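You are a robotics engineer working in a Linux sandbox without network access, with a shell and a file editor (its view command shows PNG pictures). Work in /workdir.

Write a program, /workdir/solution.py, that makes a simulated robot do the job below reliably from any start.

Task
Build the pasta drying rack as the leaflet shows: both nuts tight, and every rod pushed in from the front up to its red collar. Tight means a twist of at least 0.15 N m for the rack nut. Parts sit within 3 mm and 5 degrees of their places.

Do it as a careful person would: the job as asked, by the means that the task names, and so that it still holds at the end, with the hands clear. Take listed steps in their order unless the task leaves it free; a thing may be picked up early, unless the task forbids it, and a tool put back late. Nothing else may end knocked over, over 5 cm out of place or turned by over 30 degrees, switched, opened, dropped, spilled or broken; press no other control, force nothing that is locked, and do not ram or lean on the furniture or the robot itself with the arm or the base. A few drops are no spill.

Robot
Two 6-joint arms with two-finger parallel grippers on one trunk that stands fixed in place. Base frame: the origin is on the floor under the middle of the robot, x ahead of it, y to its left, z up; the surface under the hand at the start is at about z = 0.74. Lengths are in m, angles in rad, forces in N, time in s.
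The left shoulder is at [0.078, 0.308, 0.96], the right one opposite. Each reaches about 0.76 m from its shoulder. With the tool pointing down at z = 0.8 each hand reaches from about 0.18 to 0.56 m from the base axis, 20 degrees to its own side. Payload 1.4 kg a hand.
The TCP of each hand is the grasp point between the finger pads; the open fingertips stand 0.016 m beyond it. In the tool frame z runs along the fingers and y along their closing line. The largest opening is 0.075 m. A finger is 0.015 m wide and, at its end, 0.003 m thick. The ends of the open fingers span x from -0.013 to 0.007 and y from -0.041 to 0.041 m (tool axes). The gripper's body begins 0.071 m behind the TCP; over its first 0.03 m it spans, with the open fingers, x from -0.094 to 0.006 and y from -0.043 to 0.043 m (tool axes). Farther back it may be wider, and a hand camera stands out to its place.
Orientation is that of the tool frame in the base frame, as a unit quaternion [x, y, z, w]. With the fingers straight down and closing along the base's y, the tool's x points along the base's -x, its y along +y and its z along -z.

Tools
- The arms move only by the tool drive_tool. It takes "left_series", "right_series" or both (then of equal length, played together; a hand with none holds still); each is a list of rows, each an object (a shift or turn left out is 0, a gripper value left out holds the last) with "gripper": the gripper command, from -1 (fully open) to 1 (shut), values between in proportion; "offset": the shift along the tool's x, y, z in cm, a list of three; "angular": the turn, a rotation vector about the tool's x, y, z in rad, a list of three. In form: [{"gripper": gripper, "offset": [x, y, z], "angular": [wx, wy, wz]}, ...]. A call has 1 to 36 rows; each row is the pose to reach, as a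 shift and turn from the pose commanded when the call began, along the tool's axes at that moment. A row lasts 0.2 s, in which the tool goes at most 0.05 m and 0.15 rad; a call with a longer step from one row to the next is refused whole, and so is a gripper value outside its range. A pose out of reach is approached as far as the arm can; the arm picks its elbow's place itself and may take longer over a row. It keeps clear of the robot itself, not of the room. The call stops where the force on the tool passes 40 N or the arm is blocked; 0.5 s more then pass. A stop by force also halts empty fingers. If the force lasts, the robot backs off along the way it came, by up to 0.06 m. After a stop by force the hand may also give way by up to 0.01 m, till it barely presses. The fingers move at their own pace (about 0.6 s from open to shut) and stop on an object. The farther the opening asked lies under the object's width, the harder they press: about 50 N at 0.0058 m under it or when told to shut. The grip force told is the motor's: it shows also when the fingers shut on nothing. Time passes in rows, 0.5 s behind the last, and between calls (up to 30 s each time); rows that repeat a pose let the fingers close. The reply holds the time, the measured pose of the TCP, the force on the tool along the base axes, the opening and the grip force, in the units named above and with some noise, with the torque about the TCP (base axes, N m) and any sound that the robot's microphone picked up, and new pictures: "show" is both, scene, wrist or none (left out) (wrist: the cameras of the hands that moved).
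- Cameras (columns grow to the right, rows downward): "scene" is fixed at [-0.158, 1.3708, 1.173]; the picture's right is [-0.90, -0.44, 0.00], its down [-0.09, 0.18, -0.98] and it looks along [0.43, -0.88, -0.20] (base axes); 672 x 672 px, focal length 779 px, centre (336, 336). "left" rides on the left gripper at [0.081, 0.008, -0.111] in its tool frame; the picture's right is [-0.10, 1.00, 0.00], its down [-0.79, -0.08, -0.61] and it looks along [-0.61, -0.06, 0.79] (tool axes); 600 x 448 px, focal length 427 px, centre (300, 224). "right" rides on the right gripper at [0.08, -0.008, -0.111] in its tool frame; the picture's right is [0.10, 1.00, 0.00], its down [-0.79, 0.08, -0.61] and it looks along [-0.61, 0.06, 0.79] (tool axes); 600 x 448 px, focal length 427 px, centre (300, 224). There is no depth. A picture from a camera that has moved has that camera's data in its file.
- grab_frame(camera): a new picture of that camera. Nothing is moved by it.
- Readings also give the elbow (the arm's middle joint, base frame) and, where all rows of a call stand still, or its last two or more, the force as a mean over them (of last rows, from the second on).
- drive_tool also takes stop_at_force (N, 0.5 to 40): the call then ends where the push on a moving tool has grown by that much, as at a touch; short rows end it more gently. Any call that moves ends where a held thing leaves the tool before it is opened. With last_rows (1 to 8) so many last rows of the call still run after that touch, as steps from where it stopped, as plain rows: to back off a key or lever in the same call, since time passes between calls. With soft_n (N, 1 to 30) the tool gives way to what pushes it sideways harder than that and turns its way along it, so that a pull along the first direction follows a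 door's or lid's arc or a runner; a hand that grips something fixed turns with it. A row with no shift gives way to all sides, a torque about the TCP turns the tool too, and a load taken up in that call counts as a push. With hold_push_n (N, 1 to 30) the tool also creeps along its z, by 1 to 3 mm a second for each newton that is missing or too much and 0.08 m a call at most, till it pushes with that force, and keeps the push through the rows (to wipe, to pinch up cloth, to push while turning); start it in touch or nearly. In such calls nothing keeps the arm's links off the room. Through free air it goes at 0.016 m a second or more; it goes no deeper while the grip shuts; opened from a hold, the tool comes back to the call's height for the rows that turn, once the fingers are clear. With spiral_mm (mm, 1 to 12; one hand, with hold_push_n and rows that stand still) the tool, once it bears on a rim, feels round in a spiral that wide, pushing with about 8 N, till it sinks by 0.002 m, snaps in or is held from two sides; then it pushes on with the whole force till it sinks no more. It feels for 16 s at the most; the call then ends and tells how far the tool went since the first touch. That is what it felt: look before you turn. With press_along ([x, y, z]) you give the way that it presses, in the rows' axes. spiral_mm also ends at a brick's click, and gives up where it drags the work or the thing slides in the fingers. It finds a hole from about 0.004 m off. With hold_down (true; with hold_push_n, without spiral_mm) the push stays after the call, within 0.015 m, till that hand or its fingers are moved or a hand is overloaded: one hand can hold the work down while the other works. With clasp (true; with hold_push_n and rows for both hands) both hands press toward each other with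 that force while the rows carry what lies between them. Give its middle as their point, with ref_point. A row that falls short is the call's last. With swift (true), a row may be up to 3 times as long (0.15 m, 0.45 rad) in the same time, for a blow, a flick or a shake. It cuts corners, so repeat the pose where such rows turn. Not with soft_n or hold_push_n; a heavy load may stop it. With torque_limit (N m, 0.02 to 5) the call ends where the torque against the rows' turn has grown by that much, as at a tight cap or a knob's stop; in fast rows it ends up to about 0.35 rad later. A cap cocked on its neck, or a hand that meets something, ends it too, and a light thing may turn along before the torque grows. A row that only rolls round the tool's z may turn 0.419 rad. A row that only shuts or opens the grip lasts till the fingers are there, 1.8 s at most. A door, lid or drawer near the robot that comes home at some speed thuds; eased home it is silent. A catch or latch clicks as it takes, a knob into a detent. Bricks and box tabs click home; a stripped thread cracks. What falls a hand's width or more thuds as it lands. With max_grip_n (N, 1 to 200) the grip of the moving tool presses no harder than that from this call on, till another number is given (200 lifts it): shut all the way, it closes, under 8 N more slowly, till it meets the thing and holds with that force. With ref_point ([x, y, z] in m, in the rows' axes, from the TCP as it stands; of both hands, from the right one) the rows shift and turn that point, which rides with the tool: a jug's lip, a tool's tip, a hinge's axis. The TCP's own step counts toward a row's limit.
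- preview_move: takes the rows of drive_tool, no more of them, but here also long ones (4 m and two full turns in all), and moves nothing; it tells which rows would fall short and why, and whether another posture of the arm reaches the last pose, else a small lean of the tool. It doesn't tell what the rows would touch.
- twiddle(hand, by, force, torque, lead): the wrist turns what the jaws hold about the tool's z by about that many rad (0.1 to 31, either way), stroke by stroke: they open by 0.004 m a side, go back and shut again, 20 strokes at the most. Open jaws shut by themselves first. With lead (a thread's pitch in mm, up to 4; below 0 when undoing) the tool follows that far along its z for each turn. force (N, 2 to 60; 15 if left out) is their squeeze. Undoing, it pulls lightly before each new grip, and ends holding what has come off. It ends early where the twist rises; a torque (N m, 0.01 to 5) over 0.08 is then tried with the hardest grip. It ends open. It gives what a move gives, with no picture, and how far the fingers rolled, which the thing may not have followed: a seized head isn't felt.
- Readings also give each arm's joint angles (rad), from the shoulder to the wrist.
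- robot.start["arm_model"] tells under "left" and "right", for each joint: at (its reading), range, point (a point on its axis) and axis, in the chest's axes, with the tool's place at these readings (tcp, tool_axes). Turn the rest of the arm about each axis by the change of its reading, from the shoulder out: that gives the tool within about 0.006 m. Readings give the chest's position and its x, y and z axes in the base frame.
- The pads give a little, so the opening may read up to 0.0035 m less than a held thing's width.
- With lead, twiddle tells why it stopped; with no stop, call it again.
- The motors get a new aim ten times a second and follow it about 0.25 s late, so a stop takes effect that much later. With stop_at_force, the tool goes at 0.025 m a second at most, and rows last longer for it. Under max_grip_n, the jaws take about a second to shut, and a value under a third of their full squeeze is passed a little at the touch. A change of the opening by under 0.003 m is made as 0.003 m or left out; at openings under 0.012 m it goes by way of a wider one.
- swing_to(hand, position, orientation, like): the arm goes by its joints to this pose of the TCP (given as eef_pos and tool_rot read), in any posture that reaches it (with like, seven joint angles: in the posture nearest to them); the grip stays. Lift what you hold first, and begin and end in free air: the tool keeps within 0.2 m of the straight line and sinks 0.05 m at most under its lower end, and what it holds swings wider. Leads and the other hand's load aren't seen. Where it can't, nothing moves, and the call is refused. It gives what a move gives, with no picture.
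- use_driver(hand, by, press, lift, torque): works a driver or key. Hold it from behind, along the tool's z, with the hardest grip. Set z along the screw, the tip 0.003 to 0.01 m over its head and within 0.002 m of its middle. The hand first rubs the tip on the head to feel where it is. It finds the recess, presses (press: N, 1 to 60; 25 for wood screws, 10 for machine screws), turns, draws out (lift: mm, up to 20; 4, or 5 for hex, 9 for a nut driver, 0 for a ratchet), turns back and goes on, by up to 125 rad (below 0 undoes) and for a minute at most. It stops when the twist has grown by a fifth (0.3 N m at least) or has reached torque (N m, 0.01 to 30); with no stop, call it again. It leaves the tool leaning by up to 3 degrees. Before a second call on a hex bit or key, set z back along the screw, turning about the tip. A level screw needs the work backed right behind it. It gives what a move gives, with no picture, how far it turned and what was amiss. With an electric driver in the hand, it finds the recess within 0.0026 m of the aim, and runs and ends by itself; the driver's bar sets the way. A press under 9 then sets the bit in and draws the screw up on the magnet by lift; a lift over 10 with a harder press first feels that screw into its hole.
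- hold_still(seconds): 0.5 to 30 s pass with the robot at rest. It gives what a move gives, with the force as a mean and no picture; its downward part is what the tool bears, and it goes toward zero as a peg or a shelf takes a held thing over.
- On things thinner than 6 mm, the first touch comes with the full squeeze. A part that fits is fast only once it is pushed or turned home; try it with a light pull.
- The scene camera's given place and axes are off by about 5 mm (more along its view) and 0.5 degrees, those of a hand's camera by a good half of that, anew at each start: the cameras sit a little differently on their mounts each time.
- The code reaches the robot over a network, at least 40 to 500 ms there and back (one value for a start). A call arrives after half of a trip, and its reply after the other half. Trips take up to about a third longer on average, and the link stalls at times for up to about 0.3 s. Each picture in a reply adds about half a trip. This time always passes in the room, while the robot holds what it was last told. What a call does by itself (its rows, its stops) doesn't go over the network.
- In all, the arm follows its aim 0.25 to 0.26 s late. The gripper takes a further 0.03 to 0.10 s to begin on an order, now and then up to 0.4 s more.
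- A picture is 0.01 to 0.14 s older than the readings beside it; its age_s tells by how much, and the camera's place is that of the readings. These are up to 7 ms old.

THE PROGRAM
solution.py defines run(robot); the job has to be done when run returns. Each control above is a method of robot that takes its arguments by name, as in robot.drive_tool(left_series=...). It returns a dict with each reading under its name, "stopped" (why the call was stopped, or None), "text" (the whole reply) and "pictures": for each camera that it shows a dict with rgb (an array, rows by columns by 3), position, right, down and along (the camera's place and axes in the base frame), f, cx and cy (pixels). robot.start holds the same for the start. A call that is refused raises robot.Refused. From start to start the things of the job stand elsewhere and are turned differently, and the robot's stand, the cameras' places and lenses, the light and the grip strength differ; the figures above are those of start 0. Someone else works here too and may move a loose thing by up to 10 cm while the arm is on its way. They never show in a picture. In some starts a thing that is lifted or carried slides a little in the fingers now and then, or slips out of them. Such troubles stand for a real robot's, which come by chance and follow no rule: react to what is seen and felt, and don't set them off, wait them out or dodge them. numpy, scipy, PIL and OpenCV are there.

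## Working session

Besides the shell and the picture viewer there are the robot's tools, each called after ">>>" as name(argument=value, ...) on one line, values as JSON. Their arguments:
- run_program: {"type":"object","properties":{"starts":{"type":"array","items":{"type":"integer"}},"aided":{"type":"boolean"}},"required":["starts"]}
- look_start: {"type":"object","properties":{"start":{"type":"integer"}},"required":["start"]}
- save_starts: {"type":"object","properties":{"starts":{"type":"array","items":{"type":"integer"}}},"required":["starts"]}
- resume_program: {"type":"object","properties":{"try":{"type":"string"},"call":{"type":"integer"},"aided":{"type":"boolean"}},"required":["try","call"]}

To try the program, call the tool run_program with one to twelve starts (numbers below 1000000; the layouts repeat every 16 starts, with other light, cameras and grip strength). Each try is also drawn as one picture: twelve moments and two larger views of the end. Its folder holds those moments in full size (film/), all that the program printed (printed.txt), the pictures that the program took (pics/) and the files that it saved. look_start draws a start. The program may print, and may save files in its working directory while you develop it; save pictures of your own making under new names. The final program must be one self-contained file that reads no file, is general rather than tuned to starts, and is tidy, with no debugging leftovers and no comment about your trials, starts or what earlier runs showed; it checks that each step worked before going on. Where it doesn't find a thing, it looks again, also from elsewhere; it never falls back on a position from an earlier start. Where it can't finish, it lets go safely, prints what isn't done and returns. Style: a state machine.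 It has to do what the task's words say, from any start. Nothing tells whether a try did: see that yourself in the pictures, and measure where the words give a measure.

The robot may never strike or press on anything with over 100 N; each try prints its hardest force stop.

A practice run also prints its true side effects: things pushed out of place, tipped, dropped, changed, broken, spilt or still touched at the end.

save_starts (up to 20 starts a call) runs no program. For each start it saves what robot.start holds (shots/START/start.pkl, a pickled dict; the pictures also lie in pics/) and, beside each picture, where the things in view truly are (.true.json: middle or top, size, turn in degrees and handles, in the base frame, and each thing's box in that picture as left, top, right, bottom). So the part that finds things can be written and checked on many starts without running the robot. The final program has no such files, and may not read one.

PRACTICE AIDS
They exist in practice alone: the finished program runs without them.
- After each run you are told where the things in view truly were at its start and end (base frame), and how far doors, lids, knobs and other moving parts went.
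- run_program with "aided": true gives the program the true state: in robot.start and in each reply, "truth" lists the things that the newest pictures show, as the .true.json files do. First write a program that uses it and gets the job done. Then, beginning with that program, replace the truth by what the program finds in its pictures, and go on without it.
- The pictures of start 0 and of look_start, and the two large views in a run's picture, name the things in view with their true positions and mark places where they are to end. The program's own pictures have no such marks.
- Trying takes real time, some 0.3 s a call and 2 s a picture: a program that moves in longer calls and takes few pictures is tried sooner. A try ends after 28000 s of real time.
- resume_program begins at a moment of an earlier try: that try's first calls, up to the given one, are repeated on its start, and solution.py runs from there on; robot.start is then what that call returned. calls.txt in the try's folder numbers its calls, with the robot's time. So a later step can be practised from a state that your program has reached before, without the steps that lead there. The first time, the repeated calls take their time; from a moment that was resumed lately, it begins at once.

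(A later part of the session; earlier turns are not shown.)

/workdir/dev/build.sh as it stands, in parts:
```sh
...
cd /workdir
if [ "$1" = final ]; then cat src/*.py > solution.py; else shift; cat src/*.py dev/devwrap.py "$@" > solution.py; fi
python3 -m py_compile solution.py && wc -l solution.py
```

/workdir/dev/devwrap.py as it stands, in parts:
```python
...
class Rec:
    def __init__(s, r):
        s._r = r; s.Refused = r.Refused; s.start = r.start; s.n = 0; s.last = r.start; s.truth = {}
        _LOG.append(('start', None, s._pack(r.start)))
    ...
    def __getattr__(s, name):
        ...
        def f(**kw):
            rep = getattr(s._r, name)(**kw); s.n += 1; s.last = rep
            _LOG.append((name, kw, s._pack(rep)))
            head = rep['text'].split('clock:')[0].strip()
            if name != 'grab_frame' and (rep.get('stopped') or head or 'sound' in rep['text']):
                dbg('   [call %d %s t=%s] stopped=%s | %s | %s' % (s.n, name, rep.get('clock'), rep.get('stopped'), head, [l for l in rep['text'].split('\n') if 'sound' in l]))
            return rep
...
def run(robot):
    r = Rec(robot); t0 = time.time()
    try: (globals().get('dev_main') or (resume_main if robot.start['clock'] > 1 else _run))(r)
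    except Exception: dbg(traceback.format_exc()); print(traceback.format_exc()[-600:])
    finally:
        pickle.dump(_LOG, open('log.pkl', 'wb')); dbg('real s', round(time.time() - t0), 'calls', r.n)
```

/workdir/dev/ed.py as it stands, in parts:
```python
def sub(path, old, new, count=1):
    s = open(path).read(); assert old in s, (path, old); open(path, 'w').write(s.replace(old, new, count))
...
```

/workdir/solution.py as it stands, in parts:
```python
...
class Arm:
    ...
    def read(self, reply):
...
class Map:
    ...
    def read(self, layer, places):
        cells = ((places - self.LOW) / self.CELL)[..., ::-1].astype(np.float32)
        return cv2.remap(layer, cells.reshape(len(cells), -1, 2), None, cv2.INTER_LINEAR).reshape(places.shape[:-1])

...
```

>>> run_program(starts=[32,33,34,35,36,37,38,39,41,44,46,47], aided=true)

```text
start 32: the program ran to its end; ended at 80 s after 39 calls; force stops 0; side effects: none; picture: runs/020_start32/film.png
truly, at the start (base frame, m): rack base middle [0.381, -0.014, 0.754], turned 89.0 degrees; rack post middle [0.501, 0.163, 0.87], turned -69.0 degrees; rack post middle [0.567, -0.005, 0.87], turned -69.0 degrees; rack beam middle [0.259, 0.018, 0.752], turned -95.0 degrees; drying rod middle [0.492, 0.373, 0.759], turned -105.0 degrees; drying rod middle [0.483, 0.339, 0.759], turned -105.0 degrees; drying rod middle [0.475, 0.308, 0.759], turned -105.0 degrees; drying rod middle [0.466, 0.276, 0.759], turned -105.0 degrees; drying rod middle [0.433, -0.31, 0.759], turned -105.0 degrees; drying rod middle [0.425, -0.342, 0.759], turned -105.0 degrees; drying rod middle [0.416, -0.374, 0.759], turned -105.0 degrees; drying rod middle [0.407, -0.406, 0.759], turned -105.0 degrees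; drying rod middle [0.398, -0.439, 0.759], turned -105.0 degrees; rack nut middle [0.253, 0.316, 0.75], turned -93.0 degrees; rod cradle middle [0.416, -0.374, 0.75], turned -105.0 degrees; rod cradle middle [0.479, 0.324, 0.75], turned -105.0 degrees
truly, at the end (base frame, m): rack base middle [0.381, -0.014, 0.754], turned 89.0 degrees; rack post middle [0.501, 0.163, 0.87], turned -69.0 degrees; rack post middle [0.567, -0.005, 0.87], turned -69.0 degrees; rack beam middle [0.259, 0.018, 0.752], turned -95.0 degrees; drying rod middle [0.492, 0.373, 0.759], turned -105.0 degrees; drying rod middle [0.483, 0.339, 0.759], turned -105.0 degrees; drying rod middle [0.475, 0.308, 0.759], turned -105.0 degrees; drying rod middle [0.466, 0.276, 0.759], turned -105.0 degrees; drying rod middle [0.433, -0.31, 0.759], turned -105.0 degrees; drying rod middle [0.425, -0.342, 0.759], turned -105.0 degrees; drying rod middle [0.416, -0.374, 0.759], turned -105.0 degrees; drying rod middle [0.407, -0.406, 0.759], turned -105.0 degrees; drying rod middle [0.398, -0.439, 0.759], turned -105.0 degrees; rack nut middle [0.253, 0.316, 0.75], turned -93.0 degrees; rod cradle middle [0.416, -0.374, 0.75], turned -105.0 degrees; rod cradle middle [0.479, 0.324, 0.75], turned -105.0 degrees
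ecent call last):
  File "solution.py", line 2171, in run
    try: (globals().get('dev_main') or (resume_main if robot.start['clock'] > 1 else _run))(r)
         ~~~~~~~~~~~~~~~~~~~~~~~~~~~~~~~~~~~~~~~~~~~~~~~~~~~~~~~~~~~~~~~~~~~~~~~~~~~~~~~~~~^^^
  File "solution.py", line 2120, in run
    Job(robot).run()
    ~~~~~~~~~~~~~~^^
  File "solution.py", line 1653, in run
    dbg('=====', state, 'call', self.robot.n, 't', self.robot.last['clock']); self._state = state; dump_job(self, 'c%d' % self.robot.n)
                                                   ~~~~~~~~~~~~~~~^^^^^^^^^
KeyError: 'clock'

start 33: the program ran to its end; ended at 71 s after 39 calls; force stops 0; side effects: none; picture: runs/020_start33/film.png
truly, at the start (base frame, m): rack base middle [0.381, 0.093, 0.754], turned -89.0 degrees; rack post middle [0.512, 0.266, 0.87], turned -83.0 degrees; rack post middle [0.533, 0.087, 0.87], turned -83.0 degrees; rack beam middle [0.247, 0.085, 0.752], turned -86.0 degrees; drying rod middle [0.349, 0.527, 0.759], turned -61.0 degrees; drying rod middle [0.366, 0.497, 0.759], turned -61.0 degrees; drying rod middle [0.382, 0.468, 0.759], turned -61.0 degrees; drying rod middle [0.398, 0.439, 0.759], turned -61.0 degrees; drying rod middle [0.428, -0.209, 0.759], turned -101.0 degrees; drying rod middle [0.421, -0.241, 0.759], turned -101.0 degrees; drying rod middle [0.415, -0.274, 0.759], turned -101.0 degrees; drying rod middle [0.408, -0.306, 0.759], turned -101.0 degrees; drying rod middle [0.402, -0.34, 0.759], turned -101.0 degrees; rack nut middle [0.214, 0.418, 0.75], turned 84.0 degrees; rack nut middle [0.211, -0.165, 0.75], turned -74.0 degrees; rod cradle middle [0.415, -0.274, 0.75], turned -101.0 degrees
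truly, at the end (base frame, m): rack base middle [0.381, 0.093, 0.754], turned -89.0 degrees; rack post middle [0.512, 0.266, 0.87], turned -83.0 degrees; rack post middle [0.533, 0.087, 0.87], turned -83.0 degrees; rack beam middle [0.247, 0.085, 0.752], turned -86.0 degrees; drying rod middle [0.349, 0.527, 0.759], turned -61.0 degrees; drying rod middle [0.366, 0.497, 0.759], turned -61.0 degrees; drying rod middle [0.382, 0.468, 0.759], turned -61.0 degrees; drying rod middle [0.398, 0.439, 0.759], turned -61.0 degrees; drying rod middle [0.428, -0.209, 0.759], turned -101.0 degrees; drying rod middle [0.421, -0.241, 0.759], turned -101.0 degrees; drying rod middle [0.415, -0.274, 0.759], turned -101.0 degrees; drying rod middle [0.408, -0.306, 0.759], turned -101.0 degrees; drying rod middle [0.402, -0.34, 0.759], turned -101.0 degrees; rack nut middle [0.214, 0.418, 0.75], turned 84.0 degrees; rack nut middle [0.211, -0.165, 0.75], turned -74.0 degrees; rod cradle middle [0.373, 0.483, 0.75], turned -61.0 degrees
ecent call last):
  File "solution.py", line 2171, in run
    try: (globals().get('dev_main') or (resume_main if robot.start['clock'] > 1 else _run))(r)
         ~~~~~~~~~~~~~~~~~~~~~~~~~~~~~~~~~~~~~~~~~~~~~~~~~~~~~~~~~~~~~~~~~~~~~~~~~~~~~~~~~~^^^
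  File "solution.py", line 2120, in run
    Job(robot).run()
    ~~~~~~~~~~~~~~^^
  File "solution.py", line 1653, in run
    dbg('=====', state, 'call', self.robot.n, 't', self.robot.last['clock']); self._state = state; dump_job(self, 'c%d' % self.robot.n)
                                                   ~~~~~~~~~~~~~~~^^^^^^^^^
KeyError: 'clock'

start 34: the program ran to its end; ended at 65 s after 39 calls; force stops 0; side effects: none; picture: runs/020_start34/film.png
truly, at the start (base frame, m): rack base middle [0.447, 0.044, 0.754], turned -91.0 degrees; rack post middle [0.579, 0.178, 0.87], turned -96.0 degrees; rack post middle [0.56, -0.001, 0.87], turned -96.0 degrees; rack beam middle [0.286, 0.026, 0.752], turned -94.0 degrees; drying rod middle [0.472, 0.473, 0.759], turned -98.0 degrees; drying rod middle [0.467, 0.439, 0.759], turned -98.0 degrees; drying rod middle [0.462, 0.406, 0.759], turned -98.0 degrees; drying rod middle [0.458, 0.373, 0.759], turned -98.0 degrees; drying rod middle [0.503, -0.241, 0.759], turned -87.0 degrees; drying rod middle [0.505, -0.274, 0.759], turned -87.0 degrees; drying rod middle [0.506, -0.307, 0.759], turned -87.0 degrees; drying rod middle [0.508, -0.34, 0.759], turned -87.0 degrees; drying rod middle [0.51, -0.375, 0.759], turned -87.0 degrees; rack nut middle [0.326, 0.309, 0.75], turned -125.0 degrees; rack nut middle [0.341, -0.247, 0.75], turned -88.0 degrees; rod cradle middle [0.506, -0.308, 0.75], turned -87.0 degrees
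truly, at the end (base frame, m): rack base middle [0.447, 0.044, 0.754], turned -91.0 degrees; rack post middle [0.579, 0.178, 0.87], turned -96.0 degrees; rack post middle [0.56, -0.001, 0.87], turned -96.0 degrees; rack beam middle [0.286, 0.026, 0.752], turned -94.0 degrees; drying rod middle [0.472, 0.473, 0.759], turned -98.0 degrees; drying rod middle [0.467, 0.439, 0.759], turned -98.0 degrees; drying rod middle [0.462, 0.406, 0.759], turned -98.0 degrees; drying rod middle [0.458, 0.373, 0.759], turned -98.0 degrees; drying rod middle [0.503, -0.241, 0.759], turned -87.0 degrees; drying rod middle [0.505, -0.274, 0.759], turned -87.0 degrees; drying rod middle [0.506, -0.307, 0.759], turned -87.0 degrees; drying rod middle [0.508, -0.34, 0.759], turned -87.0 degrees; drying rod middle [0.51, -0.375, 0.759], turned -87.0 degrees; rack nut middle [0.326, 0.309, 0.75], turned -125.0 degrees; rack nut middle [0.341, -0.247, 0.75], turned -88.0 degrees; rod cradle middle [0.465, 0.423, 0.75], turned -98.0 degrees
ecent call last):
  File "solution.py", line 2171, in run
    try: (globals().get('dev_main') or (resume_main if robot.start['clock'] > 1 else _run))(r)
         ~~~~~~~~~~~~~~~~~~~~~~~~~~~~~~~~~~~~~~~~~~~~~~~~~~~~~~~~~~~~~~~~~~~~~~~~~~~~~~~~~~^^^
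  File "solution.py", line 2120, in run
    Job(robot).run()
    ~~~~~~~~~~~~~~^^
  File "solution.py", line 1653, in run
    dbg('=====', state, 'call', self.robot.n, 't', self.robot.last['clock']); self._state = state; dump_job(self, 'c%d' % self.robot.n)
                                                   ~~~~~~~~~~~~~~~^^^^^^^^^
KeyError: 'clock'

start 35: the program ran to its end; ended at 84 s after 39 calls; force stops 0; side effects: none; picture: runs/020_start35/film.png
truly, at the start (base frame, m): rack base middle [0.475, 0.031, 0.754], turned -89.0 degrees; rack post middle [0.674, 0.164, 0.87], turned -108.0 degrees; rack post middle [0.62, -0.007, 0.87], turned -108.0 degrees; rack beam middle [0.368, 0.031, 0.752], turned -85.0 degrees; drying rod middle [0.548, 0.418, 0.759], turned -90.0 degrees; drying rod middle [0.548, 0.384, 0.759], turned -90.0 degrees; drying rod middle [0.548, 0.351, 0.759], turned -90.0 degrees; drying rod middle [0.548, 0.318, 0.759], turned -90.0 degrees; drying rod middle [0.487, -0.255, 0.759], turned -82.0 degrees; drying rod middle [0.492, -0.288, 0.759], turned -82.0 degrees; drying rod middle [0.496, -0.321, 0.759], turned -82.0 degrees; drying rod middle [0.501, -0.353, 0.759], turned -82.0 degrees; drying rod middle [0.505, -0.387, 0.759], turned -82.0 degrees; rack nut middle [0.329, 0.3, 0.75], turned -79.0 degrees; rack nut middle [0.313, -0.265, 0.75], turned -97.0 degrees; rod cradle middle [0.496, -0.321, 0.75], turned -82.0 degrees
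truly, at the end (base frame, m): rack base middle [0.475, 0.031, 0.754], turned -89.0 degrees; rack post middle [0.674, 0.164, 0.87], turned -108.0 degrees; rack post middle [0.62, -0.007, 0.87], turned -108.0 degrees; rack beam middle [0.368, 0.031, 0.752], turned -85.0 degrees; drying rod middle [0.548, 0.418, 0.759], turned -90.0 degrees; drying rod middle [0.548, 0.384, 0.759], turned -90.0 degrees; drying rod middle [0.548, 0.351, 0.759], turned -90.0 degrees; drying rod middle [0.548, 0.318, 0.759], turned -90.0 degrees; drying rod middle [0.487, -0.255, 0.759], turned -82.0 degrees; drying rod middle [0.492, -0.288, 0.759], turned -82.0 degrees; drying rod middle [0.496, -0.321, 0.759], turned -82.0 degrees; drying rod middle [0.501, -0.353, 0.759], turned -82.0 degrees; drying rod middle [0.505, -0.387, 0.759], turned -82.0 degrees; rack nut middle [0.329, 0.3, 0.75], turned -79.0 degrees; rack nut middle [0.313, -0.265, 0.75], turned -97.0 degrees; rod cradle middle [0.496, -0.321, 0.75], turned -82.0 degrees
ecent call last):
  File "solution.py", line 2171, in run
    try: (globals().get('dev_main') or (resume_main if robot.start['clock'] > 1 else _run))(r)
         ~~~~~~~~~~~~~~~~~~~~~~~~~~~~~~~~~~~~~~~~~~~~~~~~~~~~~~~~~~~~~~~~~~~~~~~~~~~~~~~~~~^^^
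  File "solution.py", line 2120, in run
    Job(robot).run()
    ~~~~~~~~~~~~~~^^
  File "solution.py", line 1653, in run
    dbg('=====', state, 'call', self.robot.n, 't', self.robot.last['clock']); self._state = state; dump_job(self, 'c%d' % self.robot.n)
                                                   ~~~~~~~~~~~~~~~^^^^^^^^^
KeyError: 'clock'

start 36: the program ran to its end; ended at 64 s after 39 calls; force stops 0; side effects: none; picture: runs/020_start36/film.png
truly, at the start (base frame, m): rack base middle [0.47, 0.021, 0.754], turned -85.0 degrees; rack post middle [0.682, 0.083, 0.87], turned -113.0 degrees; rack post middle [0.611, -0.083, 0.87], turned -113.0 degrees; rack beam middle [0.323, 0.028, 0.752], turned 95.0 degrees; drying rod middle [0.522, 0.4, 0.759], turned -94.0 degrees; drying rod middle [0.52, 0.366, 0.759], turned -94.0 degrees; drying rod middle [0.518, 0.333, 0.759], turned -94.0 degrees; drying rod middle [0.515, 0.3, 0.759], turned -94.0 degrees; drying rod middle [0.474, -0.314, 0.759], turned -91.0 degrees; drying rod middle [0.474, -0.347, 0.759], turned -91.0 degrees; drying rod middle [0.473, -0.38, 0.759], turned -91.0 degrees; drying rod middle [0.472, -0.413, 0.759], turned -91.0 degrees; drying rod middle [0.471, -0.447, 0.759], turned -91.0 degrees; rack nut middle [0.344, 0.312, 0.75], turned -88.0 degrees; rack nut middle [0.389, -0.234, 0.75], turned 46.0 degrees; rod cradle middle [0.473, -0.381, 0.75], turned -91.0 degrees
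truly, at the end (base frame, m): rack base middle [0.47, 0.021, 0.754], turned -85.0 degrees; rack post middle [0.682, 0.083, 0.87], turned -113.0 degrees; rack post middle [0.611, -0.083, 0.87], turned -113.0 degrees; rack beam middle [0.323, 0.028, 0.752], turned 95.0 degrees; drying rod middle [0.522, 0.4, 0.759], turned -94.0 degrees; drying rod middle [0.52, 0.366, 0.759], turned -94.0 degrees; drying rod middle [0.518, 0.333, 0.759], turned -94.0 degrees; drying rod middle [0.515, 0.3, 0.759], turned -94.0 degrees; drying rod middle [0.474, -0.314, 0.759], turned -91.0 degrees; drying rod middle [0.474, -0.347, 0.759], turned -91.0 degrees; drying rod middle [0.473, -0.38, 0.759], turned -91.0 degrees; drying rod middle [0.472, -0.413, 0.759], turned -91.0 degrees; drying rod middle [0.471, -0.447, 0.759], turned -91.0 degrees; rack nut middle [0.344, 0.312, 0.75], turned -88.0 degrees; rack nut middle [0.389, -0.234, 0.75], turned 46.0 degrees; rod cradle middle [0.473, -0.381, 0.75], turned -91.0 degrees
ecent call last):
  File "solution.py", line 2171, in run
    try: (globals().get('dev_main') or (resume_main if robot.start['clock'] > 1 else _run))(r)
         ~~~~~~~~~~~~~~~~~~~~~~~~~~~~~~~~~~~~~~~~~~~~~~~~~~~~~~~~~~~~~~~~~~~~~~~~~~~~~~~~~~^^^
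  File "solution.py", line 2120, in run
    Job(robot).run()
    ~~~~~~~~~~~~~~^^
  File "solution.py", line 1653, in run
    dbg('=====', state, 'call', self.robot.n, 't', self.robot.last['clock']); self._state = state; dump_job(self, 'c%d' % self.robot.n)
                                                   ~~~~~~~~~~~~~~~^^^^^^^^^
KeyError: 'clock'

start 37: the program ran to its end; ended at 74 s after 39 calls; force stops 0; side effects: none; picture: runs/020_start37/film.png
truly, at the start (base frame, m): rack base middle [0.368, 0.14, 0.754], turned -90.0 degrees; rack post middle [0.587, 0.223, 0.87], turned -107.0 degrees; rack post middle [0.534, 0.051, 0.87], turned -107.0 degrees; rack beam middle [0.243, 0.123, 0.752], turned -100.0 degrees; drying rod middle [0.369, 0.548, 0.759], turned -79.0 degrees; drying rod middle [0.376, 0.514, 0.759], turned -79.0 degrees; drying rod middle [0.382, 0.482, 0.759], turned -79.0 degrees; drying rod middle [0.388, 0.449, 0.759], turned -79.0 degrees; drying rod middle [0.439, -0.142, 0.759], turned -106.0 degrees; drying rod middle [0.43, -0.173, 0.759], turned -106.0 degrees; drying rod middle [0.421, -0.205, 0.759], turned -106.0 degrees; drying rod middle [0.413, -0.237, 0.759], turned -106.0 degrees; drying rod middle [0.403, -0.27, 0.759], turned -106.0 degrees; rack nut middle [0.198, 0.451, 0.75], turned -92.0 degrees; rack nut middle [0.251, -0.18, 0.75], turned -77.0 degrees; rod cradle middle [0.421, -0.206, 0.75], turned -106.0 degrees
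truly, at the end (base frame, m): rack base middle [0.368, 0.14, 0.754], turned -90.0 degrees; rack post middle [0.587, 0.223, 0.87], turned -107.0 degrees; rack post middle [0.534, 0.051, 0.87], turned -107.0 degrees; rack beam middle [0.243, 0.123, 0.752], turned -100.0 degrees; drying rod middle [0.369, 0.548, 0.759], turned -79.0 degrees; drying rod middle [0.376, 0.514, 0.759], turned -79.0 degrees; drying rod middle [0.382, 0.482, 0.759], turned -79.0 degrees; drying rod middle [0.388, 0.449, 0.759], turned -79.0 degrees; drying rod middle [0.439, -0.142, 0.759], turned -106.0 degrees; drying rod middle [0.43, -0.173, 0.759], turned -106.0 degrees; drying rod middle [0.421, -0.205, 0.759], turned -106.0 degrees; drying rod middle [0.413, -0.237, 0.759], turned -106.0 degrees; drying rod middle [0.403, -0.27, 0.759], turned -106.0 degrees; rack nut middle [0.198, 0.451, 0.75], turned -92.0 degrees; rack nut middle [0.251, -0.18, 0.75], turned -77.0 degrees; rod cradle middle [0.379, 0.498, 0.75], turned -79.0 degrees
ecent call last):
  File "solution.py", line 2171, in run
    try: (globals().get('dev_main') or (resume_main if robot.start['clock'] > 1 else _run))(r)
         ~~~~~~~~~~~~~~~~~~~~~~~~~~~~~~~~~~~~~~~~~~~~~~~~~~~~~~~~~~~~~~~~~~~~~~~~~~~~~~~~~~^^^
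  File "solution.py", line 2120, in run
    Job(robot).run()
    ~~~~~~~~~~~~~~^^
  File "solution.py", line 1653, in run
    dbg('=====', state, 'call', self.robot.n, 't', self.robot.last['clock']); self._state = state; dump_job(self, 'c%d' % self.robot.n)
                                                   ~~~~~~~~~~~~~~~^^^^^^^^^
KeyError: 'clock'

start 38: the program ran to its end; ended at 70 s after 39 calls; force stops 0; side effects: none; picture: runs/020_start38/film.png
truly, at the start (base frame, m): rack base middle [0.395, 0.039, 0.754], turned -92.0 degrees; rack post middle [0.513, 0.151, 0.87], turned -88.0 degrees; rack post middle [0.519, -0.029, 0.87], turned -88.0 degrees; rack beam middle [0.263, 0.085, 0.752], turned -101.0 degrees; drying rod middle [0.367, 0.463, 0.759], turned -73.0 degrees; drying rod middle [0.377, 0.43, 0.759], turned -73.0 degrees; drying rod middle [0.387, 0.399, 0.759], turned -73.0 degrees; drying rod middle [0.397, 0.367, 0.759], turned -73.0 degrees; drying rod middle [0.415, -0.256, 0.759], turned -92.0 degrees; drying rod middle [0.414, -0.289, 0.759], turned -92.0 degrees; drying rod middle [0.413, -0.322, 0.759], turned -92.0 degrees; drying rod middle [0.412, -0.355, 0.759], turned -92.0 degrees; drying rod middle [0.411, -0.389, 0.759], turned -92.0 degrees; rack nut middle [0.227, 0.335, 0.75], turned -93.0 degrees; rack nut middle [0.279, -0.17, 0.75], turned -102.0 degrees; rod cradle middle [0.382, 0.415, 0.75], turned -73.0 degrees
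truly, at the end (base frame, m): rack base middle [0.395, 0.039, 0.754], turned -92.0 degrees; rack post middle [0.513, 0.151, 0.87], turned -88.0 degrees; rack post middle [0.519, -0.029, 0.87], turned -88.0 degrees; rack beam middle [0.263, 0.085, 0.752], turned -101.0 degrees; drying rod middle [0.367, 0.463, 0.759], turned -73.0 degrees; drying rod middle [0.377, 0.43, 0.759], turned -73.0 degrees; drying rod middle [0.387, 0.399, 0.759], turned -73.0 degrees; drying rod middle [0.397, 0.367, 0.759], turned -73.0 degrees; drying rod middle [0.415, -0.256, 0.759], turned -92.0 degrees; drying rod middle [0.414, -0.289, 0.759], turned -92.0 degrees; drying rod middle [0.413, -0.322, 0.759], turned -92.0 degrees; drying rod middle [0.412, -0.355, 0.759], turned -92.0 degrees; drying rod middle [0.411, -0.389, 0.759], turned -92.0 degrees; rack nut middle [0.227, 0.335, 0.75], turned -93.0 degrees; rack nut middle [0.279, -0.17, 0.75], turned -102.0 degrees; rod cradle middle [0.382, 0.415, 0.75], turned -73.0 degrees
ecent call last):
  File "solution.py", line 2171, in run
    try: (globals().get('dev_main') or (resume_main if robot.start['clock'] > 1 else _run))(r)
         ~~~~~~~~~~~~~~~~~~~~~~~~~~~~~~~~~~~~~~~~~~~~~~~~~~~~~~~~~~~~~~~~~~~~~~~~~~~~~~~~~~^^^
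  File "solution.py", line 2120, in run
    Job(robot).run()
    ~~~~~~~~~~~~~~^^
  File "solution.py", line 1653, in run
    dbg('=====', state, 'call', self.robot.n, 't', self.robot.last['clock']); self._state = state; dump_job(self, 'c%d' % self.robot.n)
                                                   ~~~~~~~~~~~~~~~^^^^^^^^^
KeyError: 'clock'

start 39: the program ran to its end; ended at 66 s after 39 calls; force stops 0; side effects: none; picture: runs/020_start39/film.png
truly, at the start (base frame, m): rack base middle [0.377, -0.053, 0.754], turned -101.0 degrees; rack post middle [0.52, 0.04, 0.87], turned -90.0 degrees; rack post middle [0.52, -0.14, 0.87], turned -90.0 degrees; rack beam middle [0.607, -0.143, 0.752], turned -83.0 degrees; drying rod middle [0.427, 0.342, 0.759], turned -82.0 degrees; drying rod middle [0.432, 0.308, 0.759], turned -82.0 degrees; drying rod middle [0.437, 0.275, 0.759], turned -82.0 degrees; drying rod middle [0.442, 0.242, 0.759], turned -82.0 degrees; drying rod middle [0.395, -0.351, 0.759], turned -91.0 degrees; drying rod middle [0.395, -0.384, 0.759], turned -91.0 degrees; drying rod middle [0.394, -0.417, 0.759], turned -91.0 degrees; drying rod middle [0.393, -0.45, 0.759], turned -91.0 degrees; drying rod middle [0.393, -0.484, 0.759], turned -91.0 degrees; rack nut middle [0.23, 0.258, 0.75], turned -68.0 degrees; rod cradle middle [0.435, 0.292, 0.75], turned -82.0 degrees; rod cradle middle [0.394, -0.417, 0.75], turned -91.0 degrees
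truly, at the end (base frame, m): rack base middle [0.377, -0.053, 0.754], turned -101.0 degrees; rack post middle [0.52, 0.04, 0.87], turned -90.0 degrees; rack post middle [0.52, -0.14, 0.87], turned -90.0 degrees; rack beam middle [0.607, -0.143, 0.752], turned -83.0 degrees; drying rod middle [0.427, 0.342, 0.759], turned -82.0 degrees; drying rod middle [0.432, 0.308, 0.759], turned -82.0 degrees; drying rod middle [0.437, 0.275, 0.759], turned -82.0 degrees; drying rod middle [0.442, 0.242, 0.759], turned -82.0 degrees; drying rod middle [0.395, -0.351, 0.759], turned -91.0 degrees; drying rod middle [0.395, -0.384, 0.759], turned -91.0 degrees; drying rod middle [0.394, -0.417, 0.759], turned -91.0 degrees; drying rod middle [0.393, -0.45, 0.759], turned -91.0 degrees; drying rod middle [0.393, -0.484, 0.759], turned -91.0 degrees; rack nut middle [0.23, 0.258, 0.75], turned -68.0 degrees; rod cradle middle [0.394, -0.417, 0.75], turned -91.0 degrees; rod cradle middle [0.435, 0.292, 0.75], turned -82.0 degrees
ecent call last):
  File "solution.py", line 2171, in run
    try: (globals().get('dev_main') or (resume_main if robot.start['clock'] > 1 else _run))(r)
         ~~~~~~~~~~~~~~~~~~~~~~~~~~~~~~~~~~~~~~~~~~~~~~~~~~~~~~~~~~~~~~~~~~~~~~~~~~~~~~~~~~^^^
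  File "solution.py", line 2120, in run
    Job(robot).run()
    ~~~~~~~~~~~~~~^^
  File "solution.py", line 1653, in run
    dbg('=====', state, 'call', self.robot.n, 't', self.robot.last['clock']); self._state = state; dump_job(self, 'c%d' % self.robot.n)
                                                   ~~~~~~~~~~~~~~~^^^^^^^^^
KeyError: 'clock'

start 41: the program ran to its end; ended at 65 s after 39 calls; force stops 0; side effects: none; picture: runs/020_start41/film.png
truly, at the start (base frame, m): rack base middle [0.442, 0.152, 0.754], turned 94.0 degrees; rack post middle [0.648, 0.208, 0.87], turned -110.0 degrees; rack post middle [0.587, 0.039, 0.87], turned -110.0 degrees; rack beam middle [0.303, 0.15, 0.752], turned -91.0 degrees; drying rod middle [0.457, 0.555, 0.759], turned -80.0 degrees; drying rod middle [0.463, 0.521, 0.759], turned -80.0 degrees; drying rod middle [0.469, 0.489, 0.759], turned -80.0 degrees; drying rod middle [0.475, 0.457, 0.759], turned -80.0 degrees; drying rod middle [0.487, -0.14, 0.759], turned -101.0 degrees; drying rod middle [0.48, -0.173, 0.759], turned -101.0 degrees; drying rod middle [0.474, -0.205, 0.759], turned -101.0 degrees; drying rod middle [0.468, -0.238, 0.759], turned -101.0 degrees; drying rod middle [0.462, -0.271, 0.759], turned -101.0 degrees; rack nut middle [0.288, 0.45, 0.75], turned -78.0 degrees; rack nut middle [0.297, -0.151, 0.75], turned -102.0 degrees; rod cradle middle [0.474, -0.206, 0.75], turned -101.0 degrees
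truly, at the end (base frame, m): rack base middle [0.442, 0.152, 0.754], turned 94.0 degrees; rack post middle [0.648, 0.208, 0.87], turned -110.0 degrees; rack post middle [0.587, 0.039, 0.87], turned -110.0 degrees; rack beam middle [0.303, 0.15, 0.752], turned -91.0 degrees; drying rod middle [0.457, 0.555, 0.759], turned -80.0 degrees; drying rod middle [0.463, 0.521, 0.759], turned -80.0 degrees; drying rod middle [0.469, 0.489, 0.759], turned -80.0 degrees; drying rod middle [0.475, 0.457, 0.759], turned -80.0 degrees; drying rod middle [0.487, -0.14, 0.759], turned -101.0 degrees; drying rod middle [0.48, -0.173, 0.759], turned -101.0 degrees; drying rod middle [0.474, -0.205, 0.759], turned -101.0 degrees; drying rod middle [0.468, -0.238, 0.759], turned -101.0 degrees; drying rod middle [0.462, -0.271, 0.759], turned -101.0 degrees; rack nut middle [0.288, 0.45, 0.75], turned -78.0 degrees; rack nut middle [0.297, -0.151, 0.75], turned -102.0 degrees; rod cradle middle [0.466, 0.506, 0.75], turned -80.0 degrees
ecent call last):
  File "solution.py", line 2171, in run
    try: (globals().get('dev_main') or (resume_main if robot.start['clock'] > 1 else _run))(r)
         ~~~~~~~~~~~~~~~~~~~~~~~~~~~~~~~~~~~~~~~~~~~~~~~~~~~~~~~~~~~~~~~~~~~~~~~~~~~~~~~~~~^^^
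  File "solution.py", line 2120, in run
    Job(robot).run()
    ~~~~~~~~~~~~~~^^
  File "solution.py", line 1653, in run
    dbg('=====', state, 'call', self.robot.n, 't', self.robot.last['clock']); self._state = state; dump_job(self, 'c%d' % self.robot.n)
                                                   ~~~~~~~~~~~~~~~^^^^^^^^^
KeyError: 'clock'

start 44: the program ran to its end; ended at 80 s after 39 calls; force stops 0; side effects: none; picture: runs/020_start44/film.png
truly, at the start (base frame, m): rack base middle [0.383, 0.125, 0.754], turned 91.0 degrees; rack post middle [0.561, 0.122, 0.87], turned -109.0 degrees; rack post middle [0.502, -0.048, 0.87], turned -109.0 degrees; rack beam middle [0.239, 0.098, 0.752], turned -91.0 degrees; drying rod middle [0.426, 0.494, 0.759], turned -96.0 degrees; drying rod middle [0.423, 0.46, 0.759], turned -96.0 degrees; drying rod middle [0.419, 0.427, 0.759], turned -96.0 degrees; drying rod middle [0.416, 0.395, 0.759], turned -96.0 degrees; drying rod middle [0.43, -0.169, 0.759], turned -100.0 degrees; drying rod middle [0.424, -0.201, 0.759], turned -100.0 degrees; drying rod middle [0.418, -0.234, 0.759], turned -100.0 degrees; drying rod middle [0.412, -0.266, 0.759], turned -100.0 degrees; drying rod middle [0.406, -0.3, 0.759], turned -100.0 degrees; rack nut middle [0.26, 0.415, 0.75], turned -112.0 degrees; rack nut middle [0.211, -0.197, 0.75], turned -82.0 degrees; rod cradle middle [0.418, -0.234, 0.75], turned -100.0 degrees
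truly, at the end (base frame, m): rack base middle [0.383, 0.125, 0.754], turned 91.0 degrees; rack post middle [0.561, 0.122, 0.87], turned -109.0 degrees; rack post middle [0.502, -0.048, 0.87], turned -109.0 degrees; rack beam middle [0.239, 0.098, 0.752], turned -91.0 degrees; drying rod middle [0.426, 0.494, 0.759], turned -96.0 degrees; drying rod middle [0.423, 0.46, 0.759], turned -96.0 degrees; drying rod middle [0.419, 0.427, 0.759], turned -96.0 degrees; drying rod middle [0.416, 0.395, 0.759], turned -96.0 degrees; drying rod middle [0.43, -0.169, 0.759], turned -100.0 degrees; drying rod middle [0.424, -0.201, 0.759], turned -100.0 degrees; drying rod middle [0.418, -0.234, 0.759], turned -100.0 degrees; drying rod middle [0.412, -0.266, 0.759], turned -100.0 degrees; drying rod middle [0.406, -0.3, 0.759], turned -100.0 degrees; rack nut middle [0.26, 0.415, 0.75], turned -112.0 degrees; rack nut middle [0.211, -0.197, 0.75], turned -82.0 degrees; rod cradle middle [0.421, 0.445, 0.75], turned -96.0 degrees
ecent call last):
  File "solution.py", line 2171, in run
    try: (globals().get('dev_main') or (resume_main if robot.start['clock'] > 1 else _run))(r)
         ~~~~~~~~~~~~~~~~~~~~~~~~~~~~~~~~~~~~~~~~~~~~~~~~~~~~~~~~~~~~~~~~~~~~~~~~~~~~~~~~~~^^^
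  File "solution.py", line 2120, in run
    Job(robot).run()
    ~~~~~~~~~~~~~~^^
  File "solution.py", line 1653, in run
    dbg('=====', state, 'call', self.robot.n, 't', self.robot.last['clock']); self._state = state; dump_job(self, 'c%d' % self.robot.n)
                                                   ~~~~~~~~~~~~~~~^^^^^^^^^
KeyError: 'clock'

start 46: the program ran to its end; ended at 64 s after 39 calls; force stops 0; side effects: none; picture: runs/020_start46/film.png
truly, at the start (base frame, m): rack base middle [0.498, 0.167, 0.754], turned -91.0 degrees; rack post middle [0.649, 0.161, 0.87], turned -96.0 degrees; rack post middle [0.631, -0.018, 0.87], turned -96.0 degrees; rack beam middle [0.337, 0.121, 0.752], turned -97.0 degrees; drying rod middle [0.541, 0.564, 0.759], turned -82.0 degrees; drying rod middle [0.545, 0.53, 0.759], turned -82.0 degrees; drying rod middle [0.55, 0.497, 0.759], turned -82.0 degrees; drying rod middle [0.554, 0.464, 0.759], turned -82.0 degrees; drying rod middle [0.574, -0.164, 0.759], turned -111.0 degrees; drying rod middle [0.562, -0.195, 0.759], turned -111.0 degrees; drying rod middle [0.55, -0.226, 0.759], turned -111.0 degrees; drying rod middle [0.538, -0.256, 0.759], turned -111.0 degrees; drying rod middle [0.526, -0.288, 0.759], turned -111.0 degrees; rack nut middle [0.386, 0.42, 0.75], turned -89.0 degrees; rack nut middle [0.41, -0.14, 0.75], turned -98.0 degrees; rod cradle middle [0.55, -0.226, 0.75], turned -111.0 degrees
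truly, at the end (base frame, m): rack base middle [0.498, 0.167, 0.754], turned -91.0 degrees; rack post middle [0.649, 0.161, 0.87], turned -96.0 degrees; rack beam middle [0.337, 0.121, 0.752], turned -97.0 degrees; drying rod middle [0.541, 0.564, 0.759], turned -82.0 degrees; drying rod middle [0.545, 0.53, 0.759], turned -82.0 degrees; drying rod middle [0.55, 0.497, 0.759], turned -82.0 degrees; drying rod middle [0.554, 0.464, 0.759], turned -82.0 degrees; drying rod middle [0.574, -0.164, 0.759], turned -111.0 degrees; drying rod middle [0.562, -0.195, 0.759], turned -111.0 degrees; drying rod middle [0.55, -0.226, 0.759], turned -111.0 degrees; drying rod middle [0.538, -0.256, 0.759], turned -111.0 degrees; drying rod middle [0.526, -0.288, 0.759], turned -111.0 degrees; rack nut middle [0.386, 0.42, 0.75], turned -89.0 degrees; rack nut middle [0.41, -0.14, 0.75], turned -98.0 degrees; rod cradle middle [0.547, 0.514, 0.75], turned -82.0 degrees
ecent call last):
  File "solution.py", line 2171, in run
    try: (globals().get('dev_main') or (resume_main if robot.start['clock'] > 1 else _run))(r)
         ~~~~~~~~~~~~~~~~~~~~~~~~~~~~~~~~~~~~~~~~~~~~~~~~~~~~~~~~~~~~~~~~~~~~~~~~~~~~~~~~~~^^^
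  File "solution.py", line 2120, in run
    Job(robot).run()
    ~~~~~~~~~~~~~~^^
  File "solution.py", line 1653, in run
    dbg('=====', state, 'call', self.robot.n, 't', self.robot.last['clock']); self._state = state; dump_job(self, 'c%d' % self.robot.n)
                                                   ~~~~~~~~~~~~~~~^^^^^^^^^
KeyError: 'clock'

start 47: the program ran to its end; ended at 64 s after 39 calls; force stops 0; side effects: none; picture: runs/020_start47/film.png
truly, at the start (base frame, m): rack base middle [0.508, -0.013, 0.754], turned -89.0 degrees; rack post middle [0.616, 0.11, 0.87], turned -89.0 degrees; rack post middle [0.619, -0.07, 0.87], turned -89.0 degrees; rack beam middle [0.356, -0.005, 0.752], turned -95.0 degrees; drying rod middle [0.575, 0.41, 0.759], turned -104.0 degrees; drying rod middle [0.567, 0.377, 0.759], turned -104.0 degrees; drying rod middle [0.558, 0.345, 0.759], turned -104.0 degrees; drying rod middle [0.55, 0.313, 0.759], turned -104.0 degrees; drying rod middle [0.578, -0.313, 0.759], turned -100.0 degrees; drying rod middle [0.573, -0.346, 0.759], turned -100.0 degrees; drying rod middle [0.567, -0.378, 0.759], turned -100.0 degrees; drying rod middle [0.561, -0.411, 0.759], turned -100.0 degrees; drying rod middle [0.555, -0.445, 0.759], turned -100.0 degrees; rack nut middle [0.373, 0.258, 0.75], turned -109.0 degrees; rack nut middle [0.353, -0.294, 0.75], turned -152.0 degrees; rod cradle middle [0.563, 0.362, 0.75], turned -104.0 degrees
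truly, at the end (base frame, m): rack base middle [0.508, -0.013, 0.754], turned -89.0 degrees; rack post middle [0.616, 0.11, 0.87], turned -89.0 degrees; rack post middle [0.619, -0.07, 0.87], turned -89.0 degrees; rack beam middle [0.356, -0.005, 0.752], turned -95.0 degrees; drying rod middle [0.575, 0.41, 0.759], turned -104.0 degrees; drying rod middle [0.567, 0.377, 0.759], turned -104.0 degrees; drying rod middle [0.558, 0.345, 0.759], turned -104.0 degrees; drying rod middle [0.55, 0.313, 0.759], turned -104.0 degrees; drying rod middle [0.578, -0.313, 0.759], turned -100.0 degrees; drying rod middle [0.573, -0.346, 0.759], turned -100.0 degrees; drying rod middle [0.567, -0.378, 0.759], turned -100.0 degrees; drying rod middle [0.561, -0.411, 0.759], turned -100.0 degrees; drying rod middle [0.555, -0.445, 0.759], turned -100.0 degrees; rack nut middle [0.373, 0.258, 0.75], turned -109.0 degrees; rack nut middle [0.353, -0.294, 0.75], turned -152.0 degrees; rod cradle middle [0.567, -0.379, 0.75], turned -100.0 degrees
ecent call last):
  File "solution.py", line 2171, in run
    try: (globals().get('dev_main') or (resume_main if robot.start['clock'] > 1 else _run))(r)
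         ~~~~~~~~~~~~~~~~~~~~~~~~~~~~~~~~~~~~~~~~~~~~~~~~~~~~~~~~~~~~~~~~~~~~~~~~~~~~~~~~~~^^^
  File "solution.py", line 2120, in run
    Job(robot).run()
    ~~~~~~~~~~~~~~^^
  File "solution.py", line 1653, in run
    dbg('=====', state, 'call', self.robot.n, 't', self.robot.last['clock']); self._state = state; dump_job(self, 'c%d' % self.robot.n)
                                                   ~~~~~~~~~~~~~~~^^^^^^^^^
KeyError: 'clock'
```

```bash
cd /workdir; python3 - <<'E'
exec(open('/workdir/dev/ed.py').read())
sub('src/70_job.py', "self.robot.last['clock']", "self.robot.clock")
sub('dev/devwrap.py', "s.last = rep\n", "s.last = rep; s.clock = rep.get('clock', s.clock)\n")
sub('dev/devwrap.py', "s.n = 0; s.last", "s.n = 0; s.clock = r.start['clock']; s.last")
sub('dev/devwrap.py', "print(traceback.format_exc()[-600:])", "print(traceback.format_exc()[-120:])")
E
dev/build.sh dev dev/hooks.py dev/xl.py; rm -rf runs/020_*; python3 -m pyflakes solution.py 2>&1 | head
```

```text
2264 solution.py
python3.13: No module named pyflakes
```

>>> run_program(starts=[37,46,34], aided=true)

```text
start 37: the program ran to its end; ended at 1905 s after 790 calls; force stops 1, the hardest at 41 N; side effects: none; picture: runs/021_start37/film.png
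truly, at the start (base frame, m): rack base middle [0.368, 0.14, 0.754], turned -90.0 degrees; rack post middle [0.587, 0.223, 0.87], turned -107.0 degrees; rack post middle [0.534, 0.051, 0.87], turned -107.0 degrees; rack beam middle [0.243, 0.123, 0.752], turned -100.0 degrees; drying rod middle [0.369, 0.548, 0.759], turned -79.0 degrees; drying rod middle [0.376, 0.514, 0.759], turned -79.0 degrees; drying rod middle [0.382, 0.482, 0.759], turned -79.0 degrees; drying rod middle [0.388, 0.449, 0.759], turned -79.0 degrees; drying rod middle [0.439, -0.142, 0.759], turned -106.0 degrees; drying rod middle [0.43, -0.173, 0.759], turned -106.0 degrees; drying rod middle [0.421, -0.205, 0.759], turned -106.0 degrees; drying rod middle [0.413, -0.237, 0.759], turned -106.0 degrees; drying rod middle [0.403, -0.27, 0.759], turned -106.0 degrees; rack nut middle [0.198, 0.451, 0.75], turned -92.0 degrees; rack nut middle [0.251, -0.18, 0.75], turned -77.0 degrees; rod cradle middle [0.421, -0.206, 0.75], turned -106.0 degrees
truly, at the end (base frame, m): rack base middle [0.399, 0.14, 0.754], turned -90.0 degrees; rack post middle [0.398, 0.326, 0.872], turned -91.0 degrees; rack post middle [0.398, -0.046, 0.872], turned 178.0 degrees; rack beam middle [0.399, 0.14, 0.97], turned -90.0 degrees; drying rod middle [0.369, 0.548, 0.759], turned -79.0 degrees; drying rod middle [0.376, 0.514, 0.759], turned -79.0 degrees; drying rod middle [0.382, 0.482, 0.759], turned -79.0 degrees; drying rod middle [0.388, 0.449, 0.759], turned -79.0 degrees; drying rod middle [0.324, 0.103, 0.967], turned -90.0 degrees; drying rod middle [0.384, 0.103, 0.776], turned -90.0 degrees; drying rod middle [0.386, 0.064, 0.97], turned -91.0 degrees; drying rod middle [0.385, 0.026, 0.97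], turned -90.0 degrees; drying rod middle [0.385, -0.012, 0.97], turned -90.0 degrees; rack nut middle [0.398, 0.326, 0.992], turned -110.0 degrees; rod cradle middle [0.379, 0.498, 0.75], turned -79.0 degrees; rod cradle middle [0.42, -0.207, 0.75], turned -105.0 degrees
ROD: the rod did not stay in its place
ROD: the rod did not stay in its place
ROD: the rod is out of reach
ROD: the rod is out of reach
ROD: the rod is out of reach
ROD: the rod is out of reach
ROD: the rod is out of reach
Not done: 6 x rod

start 46: the program ran to its end; ended at 1173 s after 612 calls; force stops 0; side effects: none; picture: runs/021_start46/film.png
truly, at the start (base frame, m): rack base middle [0.498, 0.167, 0.754], turned -91.0 degrees; rack post middle [0.649, 0.161, 0.87], turned -96.0 degrees; rack post middle [0.631, -0.018, 0.87], turned -96.0 degrees; rack beam middle [0.337, 0.121, 0.752], turned -97.0 degrees; drying rod middle [0.541, 0.564, 0.759], turned -82.0 degrees; drying rod middle [0.545, 0.53, 0.759], turned -82.0 degrees; drying rod middle [0.55, 0.497, 0.759], turned -82.0 degrees; drying rod middle [0.554, 0.464, 0.759], turned -82.0 degrees; drying rod middle [0.574, -0.164, 0.759], turned -111.0 degrees; drying rod middle [0.562, -0.195, 0.759], turned -111.0 degrees; drying rod middle [0.55, -0.226, 0.759], turned -111.0 degrees; drying rod middle [0.538, -0.256, 0.759], turned -111.0 degrees; drying rod middle [0.526, -0.288, 0.759], turned -111.0 degrees; rack nut middle [0.386, 0.42, 0.75], turned -89.0 degrees; rack nut middle [0.41, -0.14, 0.75], turned -98.0 degrees; rod cradle middle [0.55, -0.226, 0.75], turned -111.0 degrees
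truly, at the end (base frame, m): rack base middle [0.498, 0.137, 0.754], turned -92.0 degrees; rack post middle [0.452, 0.394, 0.753], turned -88.0 degrees; rack post middle [0.504, 0.322, 0.872], turned -90.0 degrees; rack beam middle [0.337, 0.121, 0.752], turned -97.0 degrees; drying rod middle [0.541, 0.564, 0.759], turned -82.0 degrees; drying rod middle [0.545, 0.53, 0.759], turned -82.0 degrees; drying rod middle [0.55, 0.497, 0.759], turned -82.0 degrees; drying rod middle [0.554, 0.464, 0.759], turned -82.0 degrees; drying rod middle [0.574, -0.164, 0.759], turned -111.0 degrees; drying rod middle [0.562, -0.195, 0.759], turned -111.0 degrees; drying rod middle [0.55, -0.226, 0.759], turned -111.0 degrees; drying rod middle [0.538, -0.256, 0.759], turned -111.0 degrees; drying rod middle [0.526, -0.288, 0.759], turned -111.0 degrees; rack nut middle [0.389, 0.45, 0.75], turned -58.0 degrees; rack nut middle [0.41, -0.14, 0.75], turned -98.0 degrees; rod cradle middle [0.547, 0.514, 0.75], turned -82.0 degrees
POST: the post did not stay in its place
POST: the post does not go into its socket
POST: a post is missing
POST: a post is missing
POST: a post is missing
POST: a post is missing
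POST: a post is missing
POST: a post is missing
POST: a post is missing
Not done: 1 x post, 1 x beam, 2 x nut, 9 x rod

start 34: the program ran to its end; ended at 1623 s after 735 calls; force stops 0; side effects: none; picture: runs/021_start34/film.png
truly, at the start (base frame, m): rack base middle [0.447, 0.044, 0.754], turned -91.0 degrees; rack post middle [0.579, 0.178, 0.87], turned -96.0 degrees; rack post middle [0.56, -0.001, 0.87], turned -96.0 degrees; rack beam middle [0.286, 0.026, 0.752], turned -94.0 degrees; drying rod middle [0.472, 0.473, 0.759], turned -98.0 degrees; drying rod middle [0.467, 0.439, 0.759], turned -98.0 degrees; drying rod middle [0.462, 0.406, 0.759], turned -98.0 degrees; drying rod middle [0.458, 0.373, 0.759], turned -98.0 degrees; drying rod middle [0.503, -0.241, 0.759], turned -87.0 degrees; drying rod middle [0.505, -0.274, 0.759], turned -87.0 degrees; drying rod middle [0.506, -0.307, 0.759], turned -87.0 degrees; drying rod middle [0.508, -0.34, 0.759], turned -87.0 degrees; drying rod middle [0.51, -0.375, 0.759], turned -87.0 degrees; rack nut middle [0.326, 0.309, 0.75], turned -125.0 degrees; rack nut middle [0.341, -0.247, 0.75], turned -88.0 degrees; rod cradle middle [0.506, -0.308, 0.75], turned -87.0 degrees
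truly, at the end (base frame, m): rack base middle [0.453, 0.042, 0.754], turned -88.0 degrees; rack post middle [0.446, 0.228, 0.872], turned -89.0 degrees; rack post middle [0.46, -0.144, 0.872], turned 0.0 degrees; rack beam middle [0.453, 0.042, 0.97], turned -88.0 degrees; drying rod middle [0.472, 0.473, 0.759], turned -98.0 degrees; drying rod middle [0.467, 0.439, 0.759], turned -98.0 degrees; drying rod middle [0.462, 0.406, 0.759], turned -98.0 degrees; drying rod middle [0.458, 0.373, 0.759], turned -98.0 degrees; drying rod middle [0.503, -0.244, 0.759], turned -86.0 degrees; drying rod middle [0.505, -0.276, 0.759], turned -86.0 degrees; drying rod middle [0.435, -0.109, 0.776], turned -87.0 degrees; drying rod middle [0.53, -0.127, 0.772], turned -105.0 degrees; drying rod middle [0.536, -0.049, 0.767], turned -120.0 degrees; rack nut middle [0.446, 0.228, 0.992], turned -30.0 degrees; rack nut middle [0.46, -0.144, 0.992], turned -150.0 degrees; rod cradle middle [0.465, 0.423, 0.75], turned -98.0 degrees
ROD: the rod did not stay in its place
ROD: the rod did not stay in its place
ROD: the rod catches in its hole
ROD: the rod catches in its hole
ROD: the rod catches in its hole
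ROD: the rod did not stay in its place
ROD: the rod is out of reach
Not done: 9 x rod
```

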